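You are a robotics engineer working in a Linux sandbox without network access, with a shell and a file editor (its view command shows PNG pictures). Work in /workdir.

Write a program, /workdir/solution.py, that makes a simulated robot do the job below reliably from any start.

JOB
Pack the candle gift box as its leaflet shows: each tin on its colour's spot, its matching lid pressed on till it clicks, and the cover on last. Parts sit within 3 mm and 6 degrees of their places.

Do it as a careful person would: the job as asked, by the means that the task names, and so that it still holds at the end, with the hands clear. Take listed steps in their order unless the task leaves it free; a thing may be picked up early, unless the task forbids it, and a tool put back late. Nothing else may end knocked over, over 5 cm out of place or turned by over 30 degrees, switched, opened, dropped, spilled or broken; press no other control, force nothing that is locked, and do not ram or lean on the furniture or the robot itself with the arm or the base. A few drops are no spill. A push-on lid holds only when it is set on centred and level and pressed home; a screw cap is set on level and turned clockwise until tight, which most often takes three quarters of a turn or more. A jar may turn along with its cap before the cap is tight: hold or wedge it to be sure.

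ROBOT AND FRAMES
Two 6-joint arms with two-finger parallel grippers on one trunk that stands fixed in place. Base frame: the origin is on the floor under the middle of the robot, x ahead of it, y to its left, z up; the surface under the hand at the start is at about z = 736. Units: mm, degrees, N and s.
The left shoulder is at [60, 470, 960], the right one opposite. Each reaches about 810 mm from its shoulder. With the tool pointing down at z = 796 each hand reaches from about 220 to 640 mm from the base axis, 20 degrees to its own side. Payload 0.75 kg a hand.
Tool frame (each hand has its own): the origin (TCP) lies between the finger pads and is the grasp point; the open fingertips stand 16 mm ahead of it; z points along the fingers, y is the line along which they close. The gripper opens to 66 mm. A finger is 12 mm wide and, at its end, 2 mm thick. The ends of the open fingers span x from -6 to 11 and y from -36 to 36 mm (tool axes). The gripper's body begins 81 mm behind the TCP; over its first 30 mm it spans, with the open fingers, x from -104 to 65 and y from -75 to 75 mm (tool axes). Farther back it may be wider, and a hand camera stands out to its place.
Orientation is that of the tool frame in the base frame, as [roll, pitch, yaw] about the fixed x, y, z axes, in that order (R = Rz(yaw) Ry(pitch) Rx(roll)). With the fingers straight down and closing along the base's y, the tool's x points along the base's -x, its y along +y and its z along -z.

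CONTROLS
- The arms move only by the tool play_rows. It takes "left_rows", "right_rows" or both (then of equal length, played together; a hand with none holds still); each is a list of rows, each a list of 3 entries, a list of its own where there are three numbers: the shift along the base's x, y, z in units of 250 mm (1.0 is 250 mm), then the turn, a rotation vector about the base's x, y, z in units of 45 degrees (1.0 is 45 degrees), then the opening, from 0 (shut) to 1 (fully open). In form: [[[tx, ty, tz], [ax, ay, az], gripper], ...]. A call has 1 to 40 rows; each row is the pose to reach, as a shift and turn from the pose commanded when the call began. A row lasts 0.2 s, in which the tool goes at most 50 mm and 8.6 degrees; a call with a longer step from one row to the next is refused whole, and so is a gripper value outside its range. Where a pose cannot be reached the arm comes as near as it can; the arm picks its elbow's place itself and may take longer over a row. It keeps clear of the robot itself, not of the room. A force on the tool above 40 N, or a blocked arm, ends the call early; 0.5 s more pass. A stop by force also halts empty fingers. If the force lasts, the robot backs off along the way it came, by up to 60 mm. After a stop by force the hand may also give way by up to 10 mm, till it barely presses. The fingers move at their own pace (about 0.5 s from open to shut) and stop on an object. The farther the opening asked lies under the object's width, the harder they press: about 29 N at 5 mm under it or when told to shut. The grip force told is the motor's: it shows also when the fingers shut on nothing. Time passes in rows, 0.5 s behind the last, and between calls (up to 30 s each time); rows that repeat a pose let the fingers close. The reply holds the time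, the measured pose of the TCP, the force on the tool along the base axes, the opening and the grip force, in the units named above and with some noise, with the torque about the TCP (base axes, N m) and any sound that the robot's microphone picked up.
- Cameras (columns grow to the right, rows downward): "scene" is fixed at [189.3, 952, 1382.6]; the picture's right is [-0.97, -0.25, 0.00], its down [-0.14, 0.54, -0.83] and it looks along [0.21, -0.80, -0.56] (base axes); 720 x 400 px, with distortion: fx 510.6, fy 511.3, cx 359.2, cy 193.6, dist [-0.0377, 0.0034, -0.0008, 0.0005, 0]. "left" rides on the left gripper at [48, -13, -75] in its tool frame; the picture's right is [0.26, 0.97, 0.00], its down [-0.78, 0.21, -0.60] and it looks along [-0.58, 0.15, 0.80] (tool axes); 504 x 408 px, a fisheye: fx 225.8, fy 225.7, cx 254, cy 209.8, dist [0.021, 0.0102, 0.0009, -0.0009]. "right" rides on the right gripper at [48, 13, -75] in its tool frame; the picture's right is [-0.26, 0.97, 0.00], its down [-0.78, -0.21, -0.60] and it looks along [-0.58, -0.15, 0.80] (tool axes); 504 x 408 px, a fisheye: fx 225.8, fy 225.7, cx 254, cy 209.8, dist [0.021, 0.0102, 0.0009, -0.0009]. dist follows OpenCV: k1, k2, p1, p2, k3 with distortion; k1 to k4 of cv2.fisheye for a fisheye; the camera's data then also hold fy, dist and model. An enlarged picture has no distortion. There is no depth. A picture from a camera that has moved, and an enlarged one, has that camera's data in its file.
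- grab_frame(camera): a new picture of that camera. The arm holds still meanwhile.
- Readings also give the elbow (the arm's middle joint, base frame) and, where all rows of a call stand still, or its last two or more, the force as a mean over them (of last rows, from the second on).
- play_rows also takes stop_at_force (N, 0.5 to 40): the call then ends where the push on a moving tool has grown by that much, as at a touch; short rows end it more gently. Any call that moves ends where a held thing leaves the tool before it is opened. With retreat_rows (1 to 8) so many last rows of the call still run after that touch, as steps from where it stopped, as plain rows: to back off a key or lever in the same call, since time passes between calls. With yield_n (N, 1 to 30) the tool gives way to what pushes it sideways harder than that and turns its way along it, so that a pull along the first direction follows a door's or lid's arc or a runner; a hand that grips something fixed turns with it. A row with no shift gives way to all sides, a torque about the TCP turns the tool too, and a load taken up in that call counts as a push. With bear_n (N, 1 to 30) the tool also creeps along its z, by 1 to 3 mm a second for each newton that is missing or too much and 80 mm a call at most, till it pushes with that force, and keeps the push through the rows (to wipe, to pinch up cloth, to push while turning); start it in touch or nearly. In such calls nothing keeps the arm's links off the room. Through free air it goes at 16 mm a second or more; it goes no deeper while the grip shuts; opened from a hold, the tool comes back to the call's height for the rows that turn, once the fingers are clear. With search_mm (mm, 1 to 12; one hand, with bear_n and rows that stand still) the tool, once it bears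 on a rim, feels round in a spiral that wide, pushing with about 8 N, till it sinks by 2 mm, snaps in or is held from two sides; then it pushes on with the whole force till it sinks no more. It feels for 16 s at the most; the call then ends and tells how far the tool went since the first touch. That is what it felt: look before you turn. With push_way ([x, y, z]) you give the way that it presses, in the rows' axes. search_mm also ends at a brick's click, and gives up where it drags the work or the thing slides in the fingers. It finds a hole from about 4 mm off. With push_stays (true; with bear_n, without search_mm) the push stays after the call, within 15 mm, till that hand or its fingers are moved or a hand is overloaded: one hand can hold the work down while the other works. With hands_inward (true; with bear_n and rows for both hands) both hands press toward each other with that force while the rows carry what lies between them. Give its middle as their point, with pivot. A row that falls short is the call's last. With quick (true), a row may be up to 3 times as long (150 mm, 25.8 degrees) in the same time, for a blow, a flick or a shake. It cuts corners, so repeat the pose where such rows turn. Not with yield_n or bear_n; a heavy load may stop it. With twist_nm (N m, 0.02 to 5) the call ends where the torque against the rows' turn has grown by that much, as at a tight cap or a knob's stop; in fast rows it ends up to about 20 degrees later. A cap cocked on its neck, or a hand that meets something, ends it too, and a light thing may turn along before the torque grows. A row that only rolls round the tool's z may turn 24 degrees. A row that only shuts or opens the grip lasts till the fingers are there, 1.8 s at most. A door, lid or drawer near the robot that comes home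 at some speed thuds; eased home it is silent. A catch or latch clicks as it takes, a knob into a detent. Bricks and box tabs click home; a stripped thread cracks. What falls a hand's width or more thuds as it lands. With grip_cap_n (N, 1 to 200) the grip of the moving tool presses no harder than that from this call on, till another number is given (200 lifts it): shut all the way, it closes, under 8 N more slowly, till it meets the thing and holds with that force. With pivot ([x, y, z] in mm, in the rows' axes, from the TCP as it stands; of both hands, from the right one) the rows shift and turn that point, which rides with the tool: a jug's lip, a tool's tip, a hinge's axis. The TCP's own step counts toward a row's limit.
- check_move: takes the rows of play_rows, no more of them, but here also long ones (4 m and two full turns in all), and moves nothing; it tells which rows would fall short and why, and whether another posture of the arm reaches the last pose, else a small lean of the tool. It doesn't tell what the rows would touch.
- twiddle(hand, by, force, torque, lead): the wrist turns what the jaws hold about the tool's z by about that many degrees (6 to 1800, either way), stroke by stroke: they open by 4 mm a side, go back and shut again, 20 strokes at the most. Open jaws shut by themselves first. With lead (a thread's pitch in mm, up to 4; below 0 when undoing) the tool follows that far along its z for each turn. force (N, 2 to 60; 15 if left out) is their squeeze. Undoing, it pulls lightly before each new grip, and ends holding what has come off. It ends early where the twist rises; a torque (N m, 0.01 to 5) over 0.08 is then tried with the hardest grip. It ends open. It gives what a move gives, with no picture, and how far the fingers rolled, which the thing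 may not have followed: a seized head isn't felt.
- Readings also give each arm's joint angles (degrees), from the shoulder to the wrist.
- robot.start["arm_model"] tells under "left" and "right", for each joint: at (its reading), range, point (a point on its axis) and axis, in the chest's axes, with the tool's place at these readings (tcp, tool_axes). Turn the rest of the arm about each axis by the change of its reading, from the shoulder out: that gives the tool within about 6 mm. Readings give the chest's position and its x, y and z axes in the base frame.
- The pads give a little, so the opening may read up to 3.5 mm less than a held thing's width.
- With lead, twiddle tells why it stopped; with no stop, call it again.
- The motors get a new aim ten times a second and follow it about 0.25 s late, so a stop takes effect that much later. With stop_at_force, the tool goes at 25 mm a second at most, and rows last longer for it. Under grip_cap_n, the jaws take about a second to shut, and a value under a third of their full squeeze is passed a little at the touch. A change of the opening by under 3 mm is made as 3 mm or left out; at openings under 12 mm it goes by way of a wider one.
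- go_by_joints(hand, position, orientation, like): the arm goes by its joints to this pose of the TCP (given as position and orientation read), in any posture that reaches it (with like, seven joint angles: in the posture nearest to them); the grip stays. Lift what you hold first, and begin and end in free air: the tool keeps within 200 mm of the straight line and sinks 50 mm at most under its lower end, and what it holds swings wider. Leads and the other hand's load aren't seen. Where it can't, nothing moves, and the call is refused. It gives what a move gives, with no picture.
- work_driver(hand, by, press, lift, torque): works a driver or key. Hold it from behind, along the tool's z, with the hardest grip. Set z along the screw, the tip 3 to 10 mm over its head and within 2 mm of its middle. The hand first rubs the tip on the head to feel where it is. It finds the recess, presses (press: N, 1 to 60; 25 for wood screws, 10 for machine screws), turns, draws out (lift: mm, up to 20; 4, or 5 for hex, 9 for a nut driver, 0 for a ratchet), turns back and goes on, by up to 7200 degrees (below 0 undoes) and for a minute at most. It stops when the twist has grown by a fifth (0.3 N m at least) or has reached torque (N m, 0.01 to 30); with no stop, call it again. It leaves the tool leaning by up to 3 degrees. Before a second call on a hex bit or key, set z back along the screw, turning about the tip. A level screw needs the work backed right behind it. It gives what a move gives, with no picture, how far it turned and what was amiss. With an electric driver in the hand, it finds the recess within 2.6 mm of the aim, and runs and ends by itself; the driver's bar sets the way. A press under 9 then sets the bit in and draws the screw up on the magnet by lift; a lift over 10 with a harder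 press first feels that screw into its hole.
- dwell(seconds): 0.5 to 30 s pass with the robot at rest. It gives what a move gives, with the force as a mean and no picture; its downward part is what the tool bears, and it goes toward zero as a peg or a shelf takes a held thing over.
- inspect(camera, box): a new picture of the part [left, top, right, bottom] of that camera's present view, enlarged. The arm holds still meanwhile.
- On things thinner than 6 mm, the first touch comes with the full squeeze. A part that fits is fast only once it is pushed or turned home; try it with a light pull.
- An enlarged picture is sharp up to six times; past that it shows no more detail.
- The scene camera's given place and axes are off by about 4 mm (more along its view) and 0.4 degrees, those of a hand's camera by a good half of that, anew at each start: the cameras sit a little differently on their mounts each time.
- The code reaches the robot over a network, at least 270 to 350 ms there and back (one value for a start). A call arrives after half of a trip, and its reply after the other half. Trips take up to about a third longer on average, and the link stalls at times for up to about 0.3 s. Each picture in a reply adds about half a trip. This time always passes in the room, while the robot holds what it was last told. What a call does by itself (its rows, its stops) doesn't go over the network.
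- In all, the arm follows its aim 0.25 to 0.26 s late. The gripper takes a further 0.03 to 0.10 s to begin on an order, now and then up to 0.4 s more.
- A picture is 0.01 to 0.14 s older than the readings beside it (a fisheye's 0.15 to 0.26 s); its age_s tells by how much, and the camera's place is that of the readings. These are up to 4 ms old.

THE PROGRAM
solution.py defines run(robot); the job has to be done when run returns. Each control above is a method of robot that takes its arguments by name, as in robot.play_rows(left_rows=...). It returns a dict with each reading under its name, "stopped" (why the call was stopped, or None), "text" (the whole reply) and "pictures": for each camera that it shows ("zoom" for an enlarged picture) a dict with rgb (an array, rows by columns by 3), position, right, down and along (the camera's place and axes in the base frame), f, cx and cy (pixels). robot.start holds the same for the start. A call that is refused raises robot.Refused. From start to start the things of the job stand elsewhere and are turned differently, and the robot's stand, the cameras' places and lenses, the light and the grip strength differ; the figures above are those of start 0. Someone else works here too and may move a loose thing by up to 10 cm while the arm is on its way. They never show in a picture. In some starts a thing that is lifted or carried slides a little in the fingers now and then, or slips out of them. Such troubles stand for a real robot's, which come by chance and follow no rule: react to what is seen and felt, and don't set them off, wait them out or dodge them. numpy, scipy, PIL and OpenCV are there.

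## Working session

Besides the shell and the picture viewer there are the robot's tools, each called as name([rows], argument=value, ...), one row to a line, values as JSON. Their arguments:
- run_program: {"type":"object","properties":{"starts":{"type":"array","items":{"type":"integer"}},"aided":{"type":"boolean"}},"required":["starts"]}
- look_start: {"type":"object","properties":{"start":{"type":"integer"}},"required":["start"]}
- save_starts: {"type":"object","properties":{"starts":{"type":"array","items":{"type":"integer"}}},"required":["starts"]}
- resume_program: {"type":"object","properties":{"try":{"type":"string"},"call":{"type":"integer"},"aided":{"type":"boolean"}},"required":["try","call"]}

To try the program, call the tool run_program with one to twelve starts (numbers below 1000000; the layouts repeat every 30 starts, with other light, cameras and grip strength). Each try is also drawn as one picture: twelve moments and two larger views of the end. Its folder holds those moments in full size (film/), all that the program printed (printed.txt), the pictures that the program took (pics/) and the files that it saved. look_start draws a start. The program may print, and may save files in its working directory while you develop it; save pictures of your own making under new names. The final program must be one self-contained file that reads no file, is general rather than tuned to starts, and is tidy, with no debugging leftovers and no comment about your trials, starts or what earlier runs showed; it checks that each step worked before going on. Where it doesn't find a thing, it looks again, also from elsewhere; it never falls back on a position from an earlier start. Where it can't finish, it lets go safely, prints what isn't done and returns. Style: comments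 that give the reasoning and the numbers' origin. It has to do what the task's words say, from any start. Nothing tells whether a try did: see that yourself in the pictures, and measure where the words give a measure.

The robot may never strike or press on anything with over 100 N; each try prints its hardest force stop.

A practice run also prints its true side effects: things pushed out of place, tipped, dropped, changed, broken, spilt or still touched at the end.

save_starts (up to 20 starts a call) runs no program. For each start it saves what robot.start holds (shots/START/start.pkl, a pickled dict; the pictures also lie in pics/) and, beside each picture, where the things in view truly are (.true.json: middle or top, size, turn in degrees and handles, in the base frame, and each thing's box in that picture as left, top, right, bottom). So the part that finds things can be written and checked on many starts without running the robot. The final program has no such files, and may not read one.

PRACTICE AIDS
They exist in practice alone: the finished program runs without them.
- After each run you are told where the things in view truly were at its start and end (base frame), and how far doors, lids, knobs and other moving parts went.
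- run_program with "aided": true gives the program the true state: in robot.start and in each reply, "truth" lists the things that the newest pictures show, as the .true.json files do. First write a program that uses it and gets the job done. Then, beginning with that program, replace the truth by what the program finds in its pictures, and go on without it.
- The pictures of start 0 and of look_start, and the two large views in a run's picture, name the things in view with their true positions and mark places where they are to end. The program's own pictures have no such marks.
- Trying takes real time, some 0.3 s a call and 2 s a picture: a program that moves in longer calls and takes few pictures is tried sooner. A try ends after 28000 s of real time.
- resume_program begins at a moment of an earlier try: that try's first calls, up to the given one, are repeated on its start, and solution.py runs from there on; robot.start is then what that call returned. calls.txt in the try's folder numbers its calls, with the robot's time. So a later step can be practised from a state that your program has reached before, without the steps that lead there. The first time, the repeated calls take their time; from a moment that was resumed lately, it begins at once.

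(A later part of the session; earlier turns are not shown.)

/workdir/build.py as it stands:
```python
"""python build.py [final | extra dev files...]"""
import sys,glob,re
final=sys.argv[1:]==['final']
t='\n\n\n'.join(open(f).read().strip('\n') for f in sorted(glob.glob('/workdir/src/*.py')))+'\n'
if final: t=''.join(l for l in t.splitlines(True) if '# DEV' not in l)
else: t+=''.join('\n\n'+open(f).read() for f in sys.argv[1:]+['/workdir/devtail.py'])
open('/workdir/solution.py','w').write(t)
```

```bash
cd /workdir && python build.py final && R=runs/050_start662621; wc -l $R/calls.txt; head -c 1500 $R/calls.txt; ls $R/pics | wc -l; ls $R/pics | tail -6; cat $R/pics/$(ls $R/pics | grep json | tail -1); grep -n "BLOCKED\|MOVE\|TROUBLE\|REFIT" runs/051_start662621/notes.txt
```

```text
1286 runs/050_start662621/calls.txt
1 5.8 s play_rows
2 9.6 s play_rows
3 15.8 s play_rows
4 16.2 s grab_frame
5 21.5 s play_rows
6 21.8 s grab_frame
7 25.8 s play_rows
8 26.1 s grab_frame
9 30.9 s play_rows
10 31.4 s grab_frame
11 37.6 s play_rows
12 38.0 s grab_frame
13 42.8 s play_rows
14 43.1 s grab_frame
15 48.4 s play_rows
16 48.8 s grab_frame
17 53.1 s play_rows
18 57.6 s play_rows
19 58.1 s grab_frame
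20 62.1 s play_rows
21 62.5 s grab_frame
22 66.9 s play_rows
23 67.4 s grab_frame
24 72.4 s play_rows
25 72.8 s grab_frame
26 77.2 s play_rows
27 77.6 s grab_frame
28 83.3 s play_rows
29 83.8 s grab_frame
30 87.6 s play_rows
31 88.0 s grab_frame
32 99.2 s play_rows
33 99.6 s grab_frame
34 102.3 s play_rows
35 102.8 s grab_frame
36 105.3 s play_rows
37 107.7 s play_rows
38 109.4 s play_rows
39 111.6 s play_rows
40 115.4 s play_rows
41 118.8 s play_rows
42 119.2 s inspect
43 120.1 s grab_frame
44 122.7 s play_rows
45 123.1 s inspect
46 123.9 s grab_frame
47 126.7 s play_rows
48 128.1 s play_rows
49 129.6 s play_rows
50 131.3 s play_rows
51 131.6 s inspect
52 132.5 s grab_frame
53 135.0 s play_rows
54 137.3 s play_rows
55 139.2 s play_rows
56 139.6 s inspect
57 140.6 s grab_frame
58 146.8 s play_rows
59 150.0 s play_rows
60 150.4 s grab_frame
61 156.4 s play_rows
62 156.8 s grab_frame
63 159.4 s play_rows
64 159.9 s grab_frame
65 162.1 s play_rows
66 163.8 s play_rows
67 166.2 s play_rows
68 169.2 s play_rows
69 175.2 s play_rows
70 175.7 s inspect
71 176.5 s grab_frame
72 178.8 s play_rows
73 179.1 s inspect836
985_left.json
985_left.png
987_zoom.json
987_zoom.png
988_left.json
988_left.png
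{"position": [526.1, 191.0, 858.0], "right": [0.4357, 0.8956, -0.0887], "down": [0.5619, -0.1937, 0.8042], "along": [0.7031, -0.4003, -0.5877], "f": 225.8, "cx": 254.0, "cy": 209.8, "fy": 225.7, "dist": [0.021, 0.0102, 0.0009, -0.0009], "model": "fisheye", "age_s": 0.204}10:[10 31s] REFIT 2 [('leaflet', (37, 0.17), (31, 0.74))]
16:[19 57s] REFIT 2 [('pink lid', (52, 0.01), (53, 0.86)), ('orange tin', (51, 0.13), (55, 0.72)), ('green tin', (55, 0.25), (65, 0.75)), ('pink tin', (48, 0.05), (46, 0.97))]
26:[31 86s] MOVE long divider 1.79 box 0
59:[59 142s] MOVE first short divider 2.88 box 0
93:[88 195s] MOVE second short divider 2.60 box 0
125:[114 242s] MOVE blue tin 3.49 box 0
151:[138 293s] MOVE orange tin 5.34 table 0
171:[157 331s] MOVE orange tin 1.90 box 0
202:[184 386s] MOVE green tin 5.30 table 0
224:[205 428s] MOVE green tin 1.83 box 0
259:[235 485s] MOVE pink tin 5.27 table 0
282:[256 527s] MOVE pink tin 1.83 box 0
316:[285 583s] MOVE purple tin 5.35 table 0
338:[305 625s] MOVE purple tin 1.84 box 0
368:[331 677s] MOVE yellow tin 11.77 table 0
389:[351 718s] MOVE yellow tin 2.70 box 0
425:[383 780s] MOVE orange lid 2.06 orange tin 0
476:[429 870s] MOVE blue lid 1.79 blue tin 0
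520:[470 950s] MOVE green lid 0.12 green tin 0
572:[516 1036s] MOVE yellow lid 4.40 table 0
593:[536 1074s] MOVE yellow lid 2.41 yellow tin 0
632:[572 1146s] MOVE pink lid 3.57 table 0
652:[591 1181s] MOVE pink lid 1.38 pink tin 0
700:[636 1272s] MOVE purple lid 0.89 purple tin 0
724:[662 1330s] REFIT 2 [('purple lid', (47, 0.40), (56, 0.85))]
729:[663 1330s] BLOCKED
772:[696 1389s] MOVE matchbox 10.17 box 0
814:[736 1472s] MOVE cover 2.23 box 0
```

```bash
cd /workdir && R=runs/050_start662621; ls $R/pics | grep png | sort -n | tr '\n' ' ' | sed 's/\.png//g' | fold -w 220 | tail -18; cat mont.py
```

```text
zoom 069_left 074_zoom 075_left 079_right 082_left 084_left 092_zoom 093_left 095_zoom 096_left 102_zoom 103_left 107_zoom 108_left 111_left 113_left 121_zoom 122_left 124_zoom 125_left 131_zoom 132_left 136_zoom 137_lef
t 141_right 143_right 150_right 152_right 155_right 160_right 164_left 166_left 179_left 181_left 187_left 193_left 198_left 200_right 202_right 209_right 211_right 215_right 219_right 223_left 225_left 237_left 239_left
 245_left 251_left 255_left 259_right 261_right 268_right 270_right 274_right 278_right 281_left 283_left 292_left 294_left 299_left 307_left 314_left 318_left 321_right 323_right 329_right 331_right 333_right 337_right 
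341_left 343_left 350_left 352_left 360_left 364_left 367_right 369_right 376_right 378_right 380_right 384_right 387_left 389_left 397_left 399_left 404_left 410_left 415_left 417_right 419_right 428_right 430_right 434
_right 438_right 441_left 443_left 449_left 451_left 457_left 459_left 463_left 465_left 467_left 475_zoom 476_left 478_zoom 479_left 489_zoom 490_left 494_zoom 495_left 504_left 508_left 510_left 520_zoom 521_left 523_z
oom 524_left 530_zoom 531_left 535_zoom 536_left 540_zoom 541_left 555_left 558_left 560_left 568_zoom 569_left 571_zoom 572_left 577_zoom 578_left 582_zoom 583_left 597_left 599_right 601_right 609_right 611_right 615_r
ight 619_right 623_left 625_left 633_zoom 634_left 636_zoom 637_left 646_zoom 647_left 651_zoom 652_left 662_left 665_right 667_right 674_right 676_right 679_right 683_right 687_left 689_left 691_left 693_left 695_left 6
98_right 700_right 706_right 708_right 711_right 715_right 717_right 719_right 721_right 723_right 725_right 727_right 736_right 738_right 741_right 744_right 746_right 750_right 752_right 754_right 760_right 762_right 7
65_right 769_right 772_left 774_left 783_zoom 784_left 786_zoom 787_left 791_zoom 792_left 794_zoom 795_left 804_zoom 805_left 807_zoom 808_left 813_zoom 814_left 816_zoom 817_left 823_zoom 824_left 826_zoom 827_left 832
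_left 834_left 836_left 840_left 842_left 844_left 849_left 856_left 862_left 866_left 868_left 870_left 879_zoom 880_left 882_zoom 883_left 891_zoom 892_left 894_zoom 895_left 905_zoom 906_left 908_zoom 909_left 914_zoo
m 915_left 917_zoom 918_left 929_zoom 930_left 932_zoom 933_left 937_left 939_left 941_left 945_left 947_left 949_left 955_left 958_left 962_left 964_left 966_left 975_zoom 976_left 978_zoom 979_left 984_zoom 985_left 98
7_zoom 988_left 1003_zoom 1004_left 1006_zoom 1007_left 1016_zoom 1017_left 1019_zoom 1020_left 1024_zoom 1025_left 1027_zoom 1028_left 1033_left 1035_left 1038_left 1042_left 1044_left 1046_left 1053_zoom 1054_left 1056
_zoom 1057_left 1068_zoom 1069_left 1071_zoom 1072_left 1075_zoom 1076_left 1078_zoom 1079_left 1090_zoom 1091_left 1093_zoom 1094_left 1098_zoom 1099_left 1101_zoom 1102_left 1106_left 1108_left 1110_left 1114_left 1116
_left 1118_left 1128_zoom 1129_left 1131_zoom 1132_left 1137_zoom 1138_left 1140_zoom 1141_left 1150_zoom 1151_left 1153_zoom 1154_left 1157_zoom 1158_left 1160_zoom 1161_left 1167_zoom 1168_left 1170_zoom 1171_left 1175
_left 1177_left 1179_left 1183_left 1185_left 1187_left 1190_left 1195_left 1198_left 1202_left 1204_left 1206_left 1214_zoom 1215_left 1217_zoom 1218_left 1222_zoom 1223_left 1225_zoom 1226_left 1231_zoom 1232_left 1234
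_zoom 1235_left 1238_zoom 1239_left 1241_zoom 1242_left 1253_zoom 1254_left 1256_zoom 1257_left 1261_left 1263_left 1265_left 1269_left 1271_left 1273_left 1279_left 1282_left 1285_left 1289_left 1291_left 1293_left 1301
_zoom 1302_left 1304_zoom 1305_left 1313_zoom 1314_left 1316_zoom 1317_left 1324_zoom 1325_left 1327_zoom 1328_left 1331_zoom 1332_left 1334_zoom 1335_left 1339_zoom 1340_left 1342_zoom 1343_left 1347_left 1349_left 1351
_left 1355_left import sys
from PIL import Image
def mont(files,out,cols,rot=0,scale=1):
    ims=[Image.open(f).convert('RGB') if isinstance(f,str) else Image.fromarray(f) for f in files]
    if rot: ims=[i.rotate(rot,expand=True) for i in ims]
    if scale!=1: ims=[i.resize((int(i.width*scale),int(i.height*scale)),Image.LANCZOS) for i in ims]
    w=max(i.width for i in ims);h=max(i.height for i in ims)
    rows=(len(ims)+cols-1)//cols
    M=Image.new('RGB',(w*cols,h*rows))
    for k,i in enumerate(ims): M.paste(i,(k%cols*w,k//cols*h))
    M.save(out)
if __name__=='__main__':
    mont(sys.argv[5:],sys.argv[1],int(sys.argv[2]),int(sys.argv[3]),float(sys.argv[4]))
```

```bash
cd /workdir && P=runs/050_start662621/pics; python mont.py tmp/v.png 4 0 0.8 $P/772_left.png $P/774_left.png $P/783_zoom.png $P/784_left.png $P/786_zoom.png $P/787_left.png $P/791_zoom.png $P/792_left.png $P/794_zoom.png $P/804_zoom.png $P/813_zoom.png $P/823_zoom.png
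```

```text
(no output)
```

View /workdir/tmp/v.png

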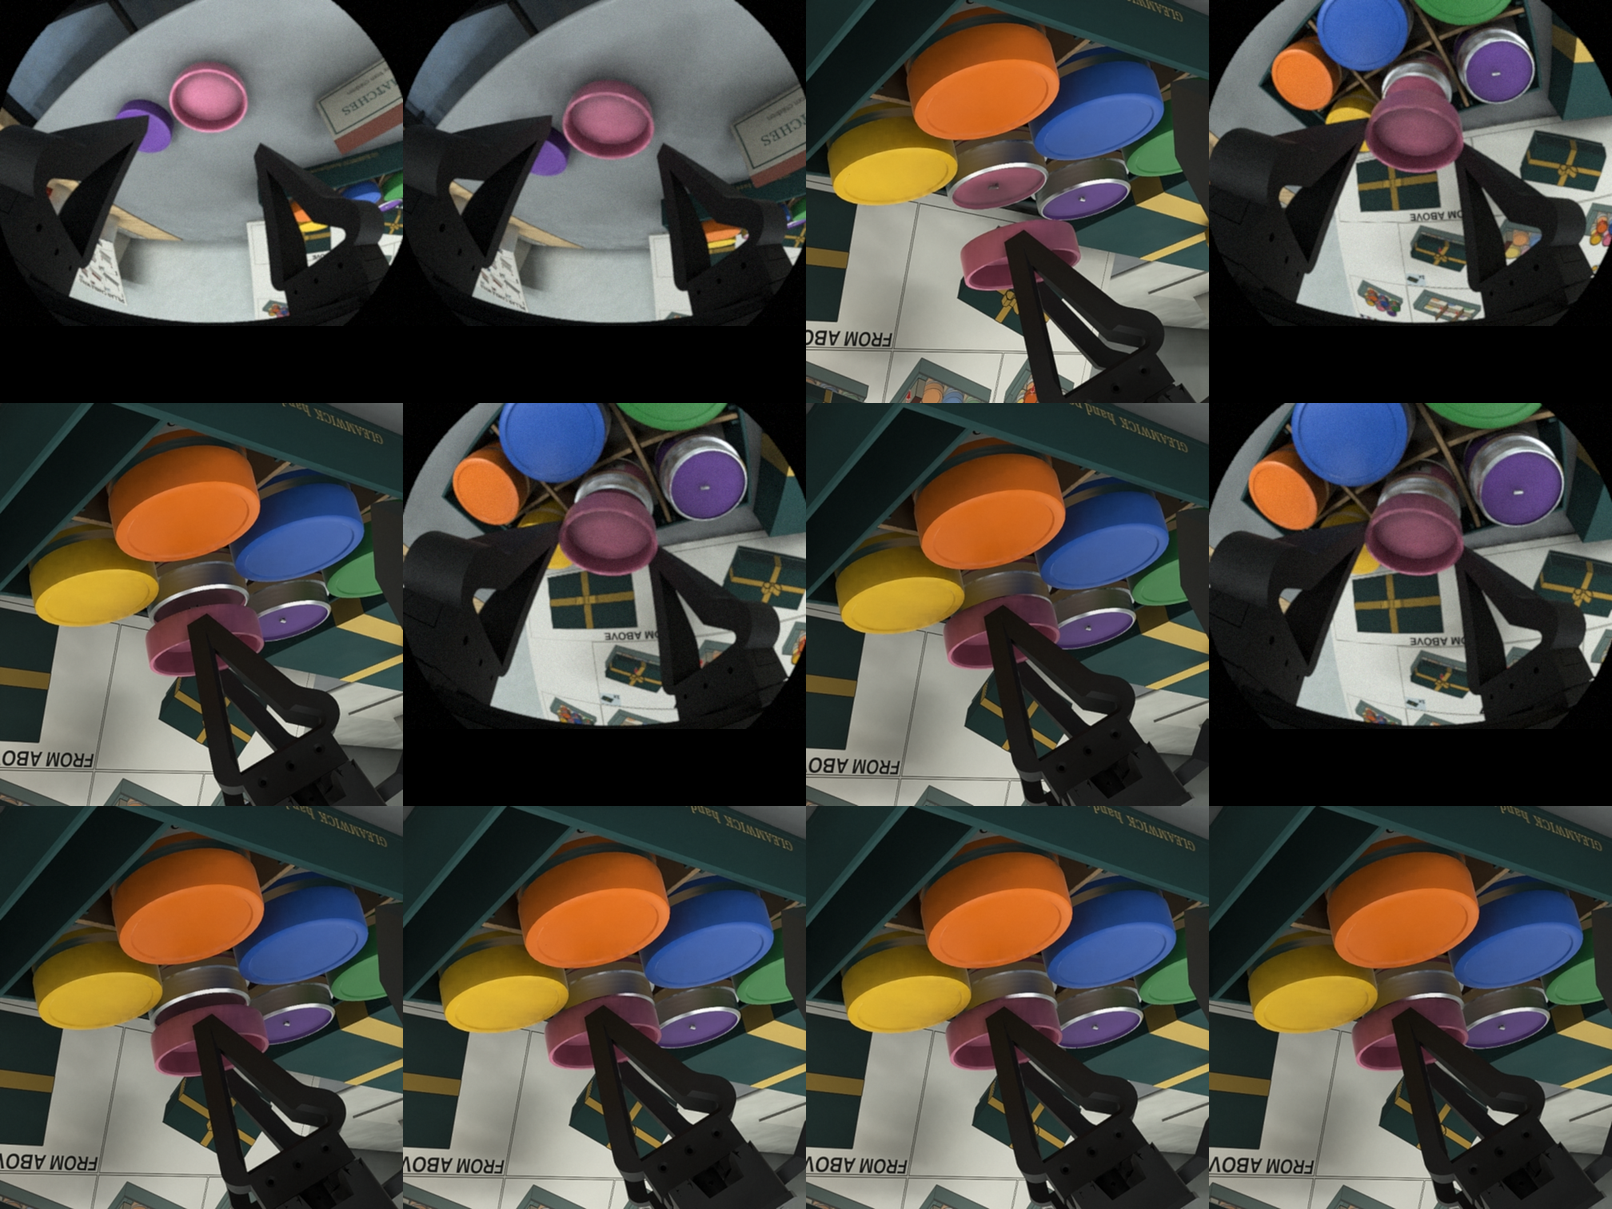

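```bash
cd /workdir && P=runs/050_start662621/pics; python mont.py tmp/v.png 6 0 0.6 $(for n in 665_right 667_right 674_right 676_right 679_right 683_right 687_left 689_left 691_left 693_left 695_left 698_right 700_right 706_right 708_right 711_right 715_right 717_right 719_right 721_right 723_right 725_right 727_right 736_right 738_right 741_right 744_right 746_right 750_right 752_right 754_right 760_right 762_right 765_right 769_right 772_left; do echo $P/$n.png; done)
```

```text
(no output)
```

View /workdir/tmp/v.png

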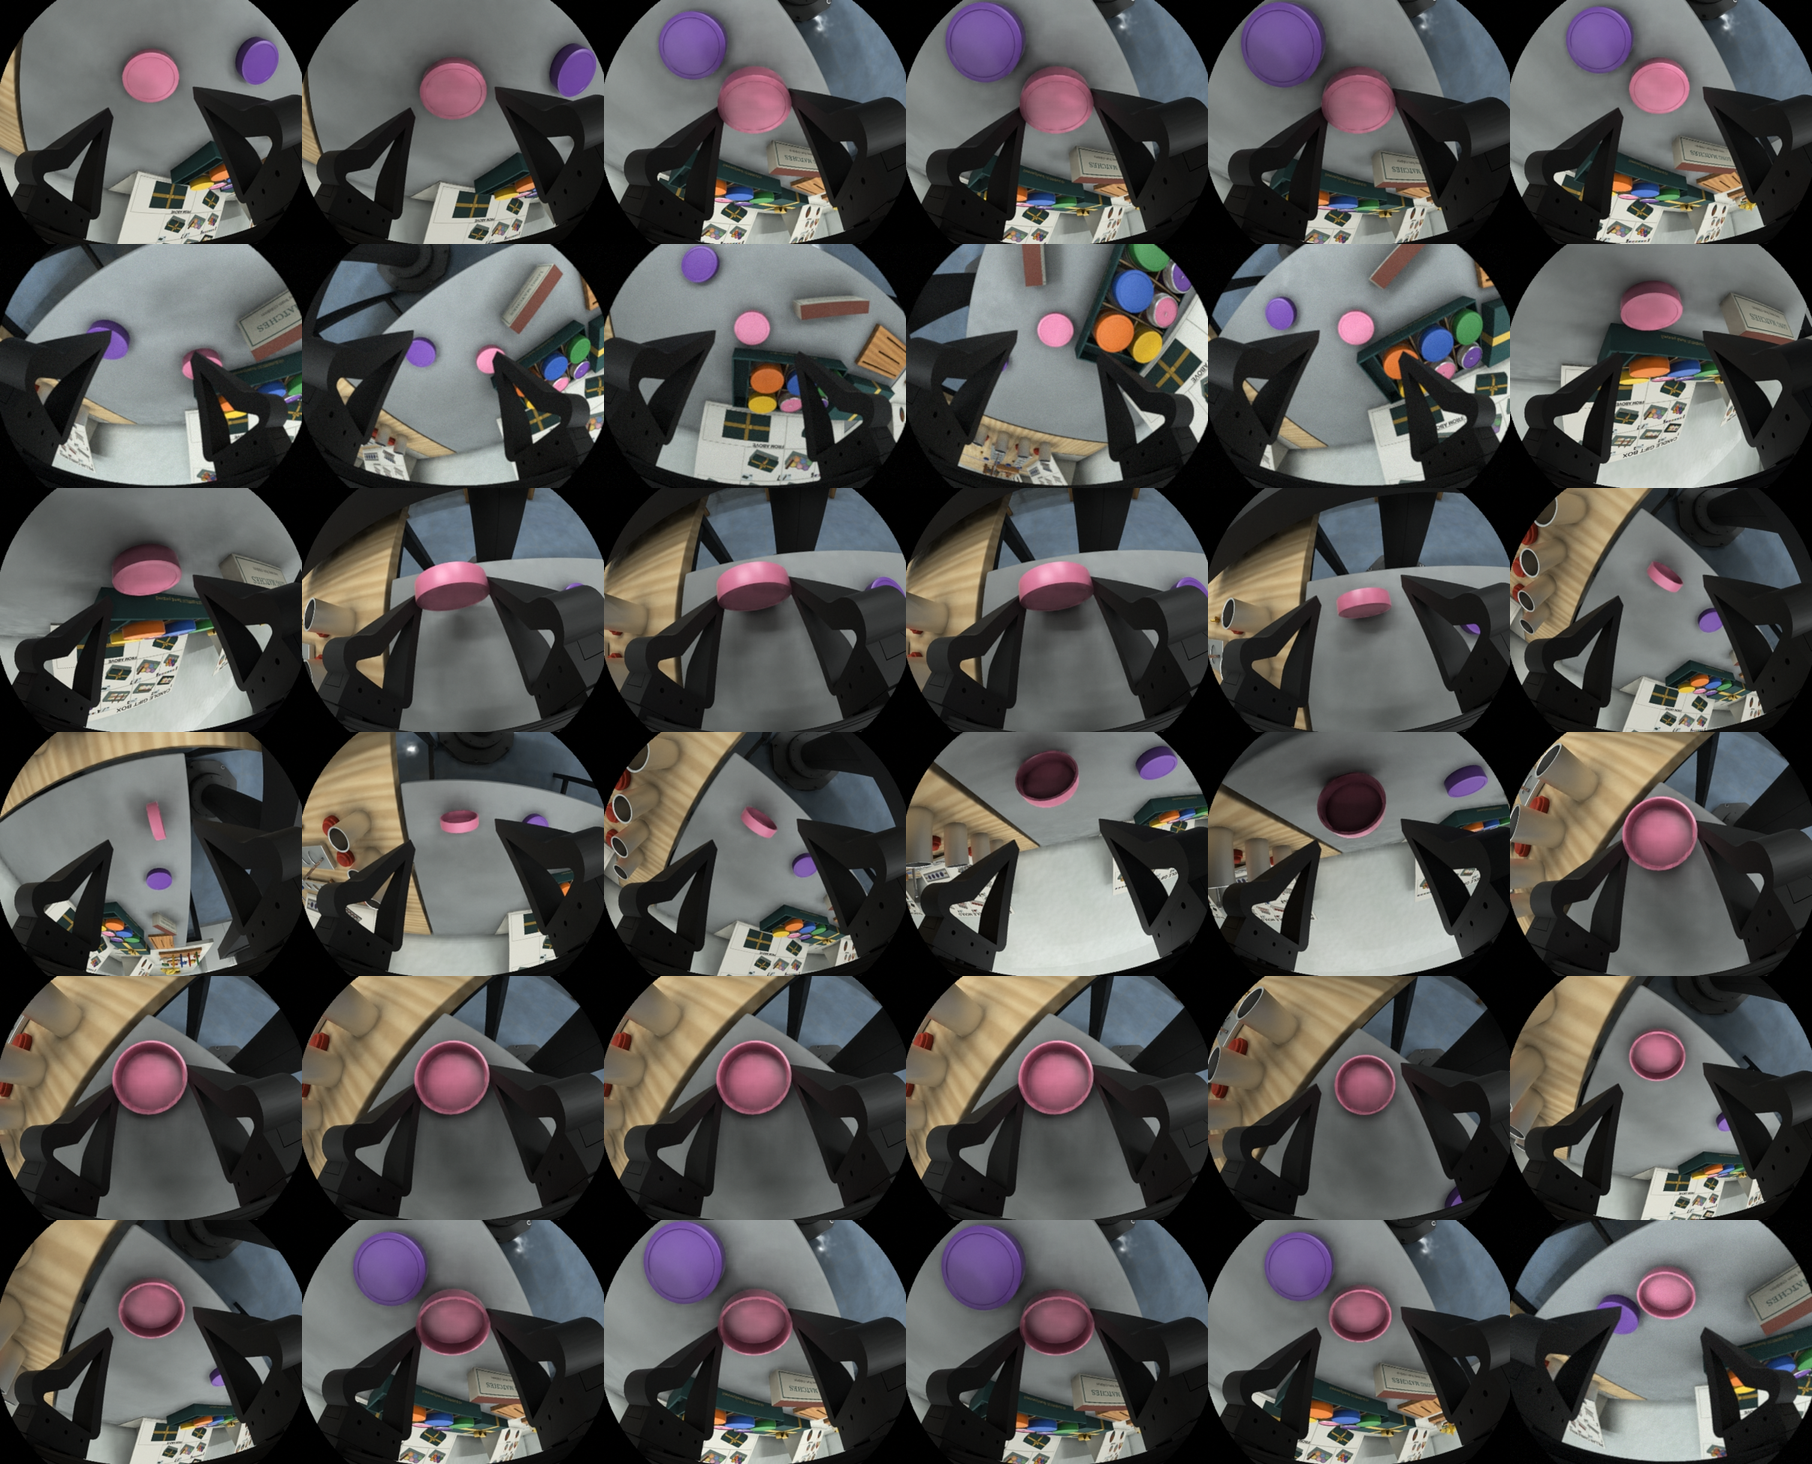

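```bash
cd /workdir; cat src/60_sight.py
```

```text
# ---------------------------------------------------------------- finding things

MAP_STEP, MAP_REACH = 3.0, 560.0    # mm: a cell of the search maps, and half of their side
FLATTEST = np.sin(radians(21))      # a flatter view cannot place a thing that lies flat


def paint_maps(rgb, shade):
    hue, saturation, value = cv2.split(cv2.cvtColor(np.float32(rgb / 255), cv2.COLOR_RGB2HSV))
    return {name: ((hue - h0) % 360 <= h1 - h0) & (saturation >= s0) & (saturation <= s1)
            & (value >= shade * v0) & (value <= v1 + 0.01) for name, (h0, h1, s0, s1, v0, v1) in HUES.items()}


def sample(image, pixels):
    return cv2.remap(image, np.float32(pixels), None, cv2.INTER_LINEAR)


class Search:
    """Looks in one picture for things that stand on the table round some point, by their paints."""

    def __init__(self, world, picture, middle, shade=1.0):
        self.world, self.picture, self.camera = world, picture, picture.camera
        self.layers, self.maps = {}, {}
        rows, columns = picture.rgb.shape[:2]
        pixels = np.stack(np.meshgrid(np.arange(1, columns, 3), np.arange(1, rows, 3)), -1)
        depth, paint = self.draw(pixels)
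        self.depth, paint = (cv2.resize(np.float32(a), (columns, rows), interpolation=cv2.INTER_NEAREST)
                             for a in (depth * picture.shows(pixels), paint))
        # Paint that a known thing accounts for counts neither for nor against.
        foretold = paint_maps(paint[..., :3] * (paint != PAINT["table"]).any(-1, keepdims=True), shade)
        self.votes = {}
        for name, there in paint_maps(cv2.GaussianBlur(picture.rgb, (0, 0), 0.8), shade).items():
            new = 1 - cv2.dilate(np.uint8(foretold[name]), np.ones((5, 5)))
            self.votes[name] = np.float32(np.where(there, new, -1.0))
        span = np.arange(-MAP_REACH, MAP_REACH, MAP_STEP)
        self.cells = middle[:2] + np.stack(np.meshgrid(span, span, indexing="ij"), -1)

    def draw(self, pixels, bodies=None):
        rays = self.picture.rays(pixels).reshape(-1, 3) @ self.camera[:3, :3].T
        depth, paint = self.world.cast(self.camera[:3, 3], rays, bodies)
        return depth.reshape(pixels.shape[:2]), paint.reshape(*pixels.shape[:2], 4)

    def pixels(self, points):
        """Where points show; off the picture if a known thing hides them."""
        local = apply(inv(self.camera), points)
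        pixels = self.picture.project(local)
        pixels[sample(self.depth, pixels) < norm(local, axis=-1) - 8] = -9
        return pixels

    def map(self, paint, z, upright):
        """Seen from above at a height: 1 where the paint is, -1 where not, 0 if hidden."""
        if z not in self.layers:
            points = np.dstack([self.cells, np.full(self.cells.shape[:2], self.world.table.local[2, 3] + z)])
            self.layers[z] = self.pixels(points)
            if not upright:
                self.layers[z][unit(points - self.camera[:3, 3])[..., 2] > -FLATTEST] = -9
        if (paint, z) not in self.maps:
            self.maps[paint, z] = np.pad(sample(self.votes[paint], self.layers[z]), 70)
        return self.maps[paint, z]

    def candidates(self, body, yaws, count):
        """The best places on the table for a body."""
        groups, (nx, ny) = probes(body), self.cells.shape[:2]
        scores = np.zeros((len(yaws), nx, ny), np.float32)
        for score, yaw in zip(scores, yaws):
            for paint, sign, points in groups:
                steps = (apply(flat(0, 0, 0, yaw), points)[:, :2] / MAP_STEP).round().astype(int) + 70
                votes = sum(self.map(paint, z, body.kind == "leaflet")[i:i + nx, j:j + ny]
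                            for (i, j), z in zip(steps, points[:, 2]))
                score += votes * (sign / len(points) / len(groups))
            score[:] = cv2.GaussianBlur(score, (0, 0), 0.8)
        found = []
        while len(found) < count and scores.max() > 0.5:
            k, i, j = np.unravel_index(scores.argmax(), scores.shape)
            found.append(flat(*self.cells[i, j], 0, yaws[k]))
            scores[:, norm(self.cells - self.cells[i, j], axis=2) < 40] = 0
        return found

    def likeness(self, body, local):
        """How well a drawing of a round thing at about this pose fits the picture."""
        ghost = Body(body.name, body.solids, self.world.table, local)
        middle = apply(inv(self.camera) @ ghost.pose, ghost.middle)
        half = int(42 * self.picture.focal[0] / norm(middle)) + 4
        span = np.arange(-half, half + 1)
        pixels = self.picture.project(middle) + np.stack(np.meshgrid(span, span), -1)
        paint = self.draw(pixels[4:-4, 4:-4], [ghost])[1]
        drawn = cv2.GaussianBlur(np.float32(paint[..., :3] @ FEATURES), (0, 0), 1.0)
        return cv2.matchTemplate(self.picture.colours(pixels) @ FEATURES, drawn, cv2.TM_CCOEFF_NORMED).max()

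    def find(self, body, twins):
        """A pose for the body, or None. A tin and the lid of its colour are twins."""
        if not body.colour:
            # The leaflet faces the robot, more or less; of the others only the box has a front and a back.
            reach = {"box": 180, "leaflet": 72}.get(body.kind, 90)
            return next(iter(self.candidates(body, np.arange(-reach, reach, 4.0) - 90, 1)), None)
        best, eye = (0.6, None), self.camera[:3, 3] - self.world.table.local[:3, 3]
        for local in self.candidates(body, [0.0], 3):
            # The twin's top, on the same line of sight, must explain the picture less well.
            ray = local[:3, 3] + UP * body.high[2] - eye
            rivals = [self.likeness(twin, flat(*(eye + ray * (twin.high[2] - eye[2]) / ray[2])[:2]))
                      for twin in twins]
            fit = self.likeness(body, local)
            if fit > max([best[0]] + rivals):
                best = (fit, local)
        return best[1]


def painted_points(body, random):
    """Points spread evenly over the telling paints of a body: (paint, points, normals)."""
    found = {}
    for way in unit(random.normal(size=(80, 3))):
        eye = body.middle + 1e4 * way
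        disc = unit(np.cross(way, random.normal(size=(150, 3)))) * np.sqrt(random.random((150, 1)))
        rays = unit(body.middle + disc * norm(body.high - body.middle) - eye)
        hits = [solid.hit(eye, rays) for solid in body.solids]
        nearest = np.min([t for t, _ in hits], 0)
        for solid, (t, normal) in zip(body.solids, hits):
            met = (t == nearest) & np.isfinite(t)
            if solid.name in HUES:
                found.setdefault(solid.name, []).append(np.c_[eye + rays[met] * t[met, None], normal[met]])
    every = sum(len(rows) for parts in found.values() for rows in parts) // 300 + 1
    return [(name, *np.hsplit(np.vstack(parts)[::every], 2)) for name, parts in found.items()]


def find_fallen(world, body, pictures):
    """The poses, any way up, that best lay a body's paints on what several pictures show.

    Random poses are bred: the best are kept and varied by less and less. Gives pairs of
    score and pose; the score is 1 if all of the paint is seen in all of the pictures.
    """
    random = np.random.default_rng(0)
    searches = [Search(world, picture, body.pose[:3, 3], shade=0.55) for picture in pictures]
    patches = painted_points(body, random)

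    def lowest(turns):
        return world.table.local[2, 3] - (turns[:, 2] @ (body.corners - body.middle).T).min(1)

    def rate(places, turns, blur):
        score, area = np.zeros((2, len(places)))
        for search, (name, points, normals) in itertools.product(searches, patches):
            points = (points - body.middle) @ turns.transpose(0, 2, 1) + places[:, None]
            sight = search.camera[:3, 3] - points
            facing = np.maximum((normals @ turns.transpose(0, 2, 1) * sight).sum(2), 0) / norm(sight, axis=2) ** 3
            # Print and shadow hide some paint, so missing paint counts only half.
            votes = cv2.GaussianBlur(np.maximum(search.votes[name], -0.5), (0, 0), blur)
            score += (facing * sample(votes, search.pixels(points))).sum(1)
            area += facing.sum(1)
        return score, area

    seeds = []
    for search in searches:
        pixels = np.argwhere(np.max([search.votes[name] for name, _, _ in patches], 0) > 0)[:, ::-1]
        rays = search.picture.rays(random.permutation(pixels)[:1500]) @ search.camera[:3, :3].T
        seeds += [(search.camera[:3, 3], ray) for ray in rays if ray[2] < -FLATTEST]
    if len(seeds) < 60:
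        return []
    # The first poses rest on a face, with some painted point on a line of sight to that paint.
    # Half of them stay flat on the table, the others are free to lie on other things.
    count = 6000
    eyes, rays = random.choice(seeds, count).transpose(1, 0, 2)
    grounded = random.random(count) < 0.5
    turns = Rotation.from_euler("xz", np.c_[random.integers(0, 4, count) * np.pi / 2, random.uniform(0, 7, count)])
    painted = turns.apply(random.choice(np.vstack([points for _, points, _ in patches]), count) - body.middle)
    heights = lowest(turns.as_matrix()) + random.uniform(0, 50, count) * ~grounded + painted[:, 2]
    places = eyes + rays * ((heights - eyes[:, 2]) / rays[:, 2])[:, None] - painted
    directions = unit(np.vstack([np.eye(3), -np.eye(3), list(itertools.product(both(1), repeat=3))]))
    for scale in np.geomspace(1, 0.04, 22):
        matrices = turns.as_matrix()
        places[:, 2] = np.maximum(places[:, 2] * ~grounded, lowest(matrices))
        score, area = rate(places, matrices, 0.7 + 3 * scale)
        # Poses that point different ways are bred apart, so that none dies out early.
        order = np.argsort(-score)
        breeds = (2 * (matrices[:, :, 2] @ directions.T).argmax(1) + grounded)[order]
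        best = [order[breeds == breed][:4] for breed in np.unique(breeds)]
        result = [(score[i] / (area[i] + 1e-12), pose(places[i], matrices[i]) @ pose(-body.middle))
                  for i, *_ in best]
        kept = np.concatenate(best)
        parents = np.tile(kept, 12)
        noise = random.normal(size=(len(parents), 6)) * scale * np.repeat(np.linspace(0, 1, 12), len(kept))[:, None]
        places, grounded = places[parents] + 16 * noise[:, :3], grounded[parents]
        noise[grounded, 3:5] = 0
        turns = Rotation.from_rotvec(0.4 * noise[:, 3:]) * turns[parents]
    return sorted(result, key=lambda each: -each[0])
```

```bash
cd /workdir && cat src/65_scene.py
```

```text
# ---------------------------------------------------------------- keeping track

# A thing counts as seen when this share of its foretold edges is there. Tins mirror
# and carry print, and card differs little from the wooden rack, so less is asked of them.
SEEN_SHARE = {"tin": 0.45, "candle": 0.45, "lid": 0.6, "divider": 0.3, "matchbox": 0.42, "leaflet": 0.4}
USUAL_SHARE = 0.5
SHADED = 0.7    # times that share is asked of a thing in the shadow of a hand and its load
# The same for a fallen thing: wrong poses reach a share of 0.25 to 0.4, the right one 0.55 to 0.9.
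POSSIBLE, LIKELY, SURE = 0.33, 0.47, 0.62
FIXED = np.zeros(6)
IN_RACK = spread(0.7, 0.3, 0.2, 1, 0, 0.1)  # a divider's play in its groove
DRIFT = spread(0.15, 0.15, 0, 0, 0, 0.05)   # of a thing on the table, from picture to picture


def standing(body):
    """The doubt about a thing that stands on the table; round ones have no turn."""
    return spread(4, 4, 0, 0, 0, 0 if body.colour else 2.5)


def anyhow(body):
    """The doubt about a thing that may lie any way."""
    return spread(3, 3, 3, 4, 4, 0) if body.colour else spread(3, 3, 3, 3, 2, 2)


def borne_out(body, report, points=12, rigour=1.0):
    count, share = report.get(body, (0, 0))
    return count >= points and share >= rigour * SEEN_SHARE.get(body.kind, USUAL_SHARE)


class Scene:
    """The arms, the kit and the estimate, kept up to date picture by picture."""

    def __init__(self, robot):
        self.robot, self.world = robot, World()
        self.table = self.world.table
        self.arms = {hand: Arm(robot, self.world, hand) for hand in HANDS}
        self.things = []
        self.box = self.thing("box", "box", box_solids())
        self.box.tops = {c: BOX_FLOOR for c in COLOURS}     # the height at which each colour shows
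        self.cover = self.thing("cover", "cover", cover_solids())
        self.leaflet = self.thing("leaflet", "leaflet", leaflet_solids())
        self.rack = self.thing("rack", "rack", rack_solids())
        self.matchbox = self.thing("matchbox", "matchbox", matchbox_solids())
        self.lids = {c: self.thing(c + " lid", "lid", lid_solids(c), c) for c in COLOURS}
        self.tins = {c: self.thing(c + " tin", "tin", tin_solids(c), c) for c in COLOURS}
        short = divider_solids(SHORT_HALF, [0], (14, DIVIDER_HEIGHT))
        self.dividers = [
            self.thing("long divider", "divider", divider_solids(LONG_HALF, both(PITCH / 2), (0, 13.5))),
            self.thing("first short divider", "divider", short),
            self.thing("second short divider", "divider", short)]
        for divider, y in zip(self.dividers, RACK_SLOTS):
            self.world.put(divider, self.rack, IN_RACK, flat(0, y, RACK_FLOOR))
        self.report = {}
        self.leaflet.worth = 3      # only an obstacle, and only roughly modelled
        # Till the arms are calibrated the filter is kept several times looser, so that an
        # early error cannot lock in. The pictures are kept to be fitted all at once.
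        self.prior, self.album = self.world.cov.copy(), []
        self.world.slop, self.drift = 6 * SLOP, 8 * DRIFT

    def thing(self, name, kind, solids, colour=None):
        body = self.world.add(name, solids, self.table, np.eye(4), FIXED)
        body.kind, body.colour, body.known = kind, colour, False
        self.things.append(body)
        return body

    def packed(self, body):
        """A tin hides its spot, and any part darkens its compartment."""
        if body.colour and self.box.tops[body.colour] == BOX_FLOOR:
            self.box.tops[body.colour] = BOX_FLOOR + TIN_TOP
            self.box.solids.append(shade_solid(*SPOTS[body.colour], PITCH / 2, PITCH / 2))

    def closed(self, tin, lid):
        """Once a lid has clicked, it and its tin are one thing: a candle."""
        self.things.remove(lid)
        lid.known, tin.kind = False, "candle"
        tin.shape(tin.solids + lid_solids(lid.colour, LID_SEAT))

    def seen(self, body, rigour=1.0):
        """Whether the last picture bore out where the body is thought to be."""
        if body.parent is self.rack:    # it may lean by 10 degrees; the fingers will right it
            return self.seen(self.rack, rigour)
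        return borne_out(body, self.report, 12, rigour) or any(
            borne_out(tin, self.report, 25) for tin in self.tins.values() if tin.parent is body)

    def missed(self, body):
        return body in self.things and self.report.get(body, (0, 0))[0] >= 25 and body.worth > 0 and not self.seen(body)

    def take(self, arm, data):
        picture = Picture(arm, data)
        arm.refine(picture.read @ inv(arm.mount))
        picture.postures = {each: each.q for each in self.arms.values()}
        return picture

    def look(self, arm):
        """Take a picture with a hand's camera and bring the estimate up to date."""
        return self.digest(self.take(arm, self.robot.grab_frame(camera=arm.hand)["pictures"][arm.hand]))

    def peer(self, arm, points):
        """The same with an enlarged picture of some points far off; nothing is searched for."""
        wide = Picture(arm, self.robot.start["pictures"][arm.hand])
        pixels = wide.project(apply(inv(arm.lens.pose), points))
        half = np.clip(np.ptp(pixels, axis=0).max() / 2 + 12, 55, 150)
        middle = np.clip((pixels.min(0) + pixels.max(0)) / 2, half, np.array(wide.rgb.shape[1::-1]) - half)
        box = [int(v) for v in np.r_[middle - half, middle + half]]
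        picture = self.take(arm, self.robot.inspect(camera=arm.hand, box=box)["pictures"]["zoom"])
        return self.digest(picture, search=False)

    def calibrate(self):
        """Fit the arms' errors and the layout to all pictures so far, afresh."""
        world = self.world
        start = world.shifted * (np.diag(self.prior) > 0)
        world.cov, world.slop, self.drift = self.prior.copy(), SLOP, DRIFT
        for body in self.things:
            if body.known and body.parent is self.table:
                world.loosen(body, 20 * body.play)
        self.report = world.observe(self.album, (8, 5, 3, 2, 1.5), start)
        self.album = None

    def digest(self, picture, search=True):
        world = self.world
        if self.album is not None:
            self.album.append(picture)
            world.loosen(picture.arm.lens, spread(1, 1, 1, 0, 0, 0))
        for body in self.things:
            if body.known and body.parent in (self.table, self.box) and body.kind != "divider":
                world.loosen(body, self.drift * (body.play > 0))
        before = world.snapshot()
        self.report = world.observe([picture])
        # What carries other things comes first: they may only have moved along with it.
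        for rank in (True, False):
            nudged = [b for b in self.things if self.missed(b) and b.play.any()
                      and (b in (self.box, self.rack)) == rank and not self.missed(b.parent)]
            if nudged:
                before = self.refit(picture, nudged, before, 2)
        slid = [arm.held for arm in self.arms.values() if self.missed(arm.held)]
        before = self.refit(picture, slid, before, 4)
        if search:
            wanted = [b for b in self.things if b.kind != "divider" and b.parent is self.table
                      and not self.seen(b) and (b.astray or self.missed(b) or not b.known)]
            # Big things first: they steady the estimate, and they hide the spots and the
            # drawings that could be taken for tins or lids.
            places = {}
            for group in ([b for b in wanted if not b.colour], [b for b in wanted if b.colour]):
                if group:
                    self.seek(picture, group, places, before)
            for body in self.things:
                body.astray = self.missed(body) or body.astray and not self.seen(body)
        picture.camera = picture.arm.lens.pose
        return picture

    def refit(self, picture, group, before, freedom):
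        """Fit again with these bodies free to have shifted; keep that for those it helps."""
        world, now = self.world, self.world.snapshot()
        while group:
            world.restore(before)
            for body in group:
                world.loosen(body, freedom * body.play)
            loose = world.snapshot()
            report = world.observe([picture], (12 * freedom, 8, 3, 2))
            helped = [b for b in group if borne_out(b, report) and report[b][1] > self.report[b][1] + 0.2]
            if helped == group:
                note('REFIT', freedom, [(b.name, self.report[b], report[b]) for b in group])  # DEV
                self.report = report
                return loose
            group = helped
        world.restore(now)
        return before

    def gauge(self, body, pictures):
        """Where on its parent pictures put a body that is left free, or None if nowhere."""
        now = self.world.snapshot()
        self.world.loosen(body, anyhow(body))
        report = self.world.observe(pictures, (20, 8, 3, 2))
        local = body.local
        self.world.restore(now)
        note('  gauge', report.get(body), tw(twist_to(np.eye(4), inv(body.local) @ local)))  # DEV
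        return local if borne_out(body, report) else None

    def seek(self, picture, group, places, before):
        """Search for these bodies, and fit the picture again with those that prove true."""
        world, lens = self.world, picture.arm.lens
        old = {body: self.report[body][1] if self.missed(body) else 0 for body in group}
        now, middle = world.snapshot(), (self.box if self.box.known else lens).pose[:3, 3]
        for body in group:
            body.known = False
        picture.camera = lens.pose
        search = Search(world, picture, middle)
        fresh = {body: search.find(body, [b for b in self.things if b.colour == body.colour and b is not body])
                 for body in group}
        fresh = {body: inv(lens.pose) @ self.table.pose @ local
                 for body, local in fresh.items() if local is not None and self.has_room(body, local)}
        world.restore(now)
        while fresh:
            world.restore(before)
            for body, in_view in {**places, **fresh}.items():
                self.introduce(body, lens.pose, in_view)
            report = world.observe([picture])
            false = [b for b in fresh if not borne_out(b, report) or report[b][1] < old[b] + 0.1]
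            if not false:
                self.report = report
                places.update(fresh)
                note('FOUND', [(b.name, report[b]) for b in fresh])  # DEV
                return
            for body in false:
                del fresh[body]
        world.restore(now)

    def seek_fallen(self, body, pictures, hints, least):
        """Search for a body that may lie any way up, or on others; gives a pose or None.

        The hints and its paints propose poses, and the share of its edges that are found decides.
        """
        world, now = self.world, self.world.snapshot()

        def proposals():
            yield from hints
            body.known = False
            yield from [T for score, T in find_fallen(world, body, pictures)[:10] if score > 0.15]

        def fit(T):
            world.put(body, self.table, anyhow(body), inv(self.table.pose) @ T)
            world.observe(pictures, (16, 6, 3, 2))
            counts, shares = np.transpose([world.observe([p], (2,)).get(body, (0, 0)) for p in pictures])
            share, T = counts @ shares / (counts.sum() + 20), body.pose
            possible = share > SURE or not self.overlaps(body)
            world.restore(now)
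            return share * possible, T

        best = (least, None)
        for proposal in proposals():
            fits = [fit(proposal)]
            if body.kind == "tin" and fits[0][0] > POSSIBLE:    # its label fits either way up
                fits.append(fit(fits[0][1] @ upended(np.mean(LABEL))))
            note('  fits', [round(f[0], 2) for f in fits])  # DEV
            best = max(best, *fits, key=lambda each: each[0])
            if best[0] > SURE:
                break
        world.restore(now)
        note('FALLEN', body.name, len(pictures), best[0], best[1] is not None and (apply(best[1], body.middle), tilt_of(best[1])))  # DEV
        return best[1]

    def overlaps(self, body):
        """Whether a body's edges run well inside some other thing."""
        points = apply(body.pose, np.vstack([solid.edges(np.full(3, 1e3))[0] for solid in body.solids]))
        return any(solid.distance(apply(inv(other.pose), points)).min() < -6
                   for other in self.things if other is not body and other.known and not other.astray
                   for solid in other.solids if solid.name not in ("shade", "blind"))

    def adopt(self, body, T, pictures):
        """Take a pose for the body's, and fit it to the pictures that it came from."""
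        self.world.put(body, self.table, anyhow(body), inv(self.table.pose) @ T)
        self.report = self.world.observe(pictures, (6, 3, 2))
        if body is self.matchbox and self.upside_down(pictures):
            body.local = body.local @ upended(MATCHBOX_HEIGHT / 2)
        T, body.upset = body.local, False
        note('ADOPT', body.name, self.report.get(body), T[:3, 3], tilt_of(T))  # DEV
        if tilt_of(T) < 4 and T[2, 3] < 1.5:
            self.world.put(body, self.table, standing(body), flat(*T[:2, 3], 0, yaw_of(T)))

    def upside_down(self, pictures):
        """Both narrow sides of the matchbox are brown; only its lettering tells which is the top.

        The large letters darken the third of four even bands on its broad faces. A third
        difference picks that out from the shading. If no face shows, the upper side is the top.
        """
        T = self.matchbox.pose
        evidence = 0.03 * T[2, 2]
        for picture in pictures:
            eye, camera = picture.camera[:3, 3], inv(picture.camera)
            facing = unit(eye - apply(T, self.matchbox.middle)) @ T[:3, 1]
            bands = apply(T, [grid(range(-38, 39), [np.sign(facing) * MATCHBOX_HALF[1]], z)
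                              for z in np.linspace(10, 32, 4)])
            sight = bands.reshape(-1, 3) - eye
            shown = (self.world.cast(eye, unit(sight))[0] > norm(sight, axis=1) - 1).reshape(4, -1).all(0)
            light = np.log(picture.colours(picture.project(apply(camera, bands)))[..., 0] + 1)
            evidence += abs(facing) * np.mean((-1, 3, -3, 1) @ light * shown)
            note('PRINT', facing, shown.mean(), np.mean((-1, 3, -3, 1) @ light * shown))  # DEV
        return evidence < 0

    def has_room(self, body, local):
        """A tin or lid cannot stand on the table where something else does."""
        foot = apply(self.table.pose @ local, [5 * UP])
        return not body.colour or all(other.bounds.distance(apply(inv(other.pose), foot))[0] > 5
                                      for other in self.things if other.known and other.parent is self.table)

    def introduce(self, body, camera, in_view):
        """Stand a body on the table where the camera's line of sight to its top leads."""
        T, top = inv(self.table.pose) @ camera @ in_view, probes(body)[0][2].mean(0)
        eye = apply(inv(self.table.pose), camera[:3, 3])
        ray = apply(T, top) - eye
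        place = eye + ray * (top[2] - eye[2]) / ray[2] - apply(flat(0, 0, 0, yaw_of(T)), top)
        self.world.put(body, self.table, standing(body), flat(*place[:2], 0, yaw_of(T)))
        body.upset = self.album is None and body.kind in GRIPS
```

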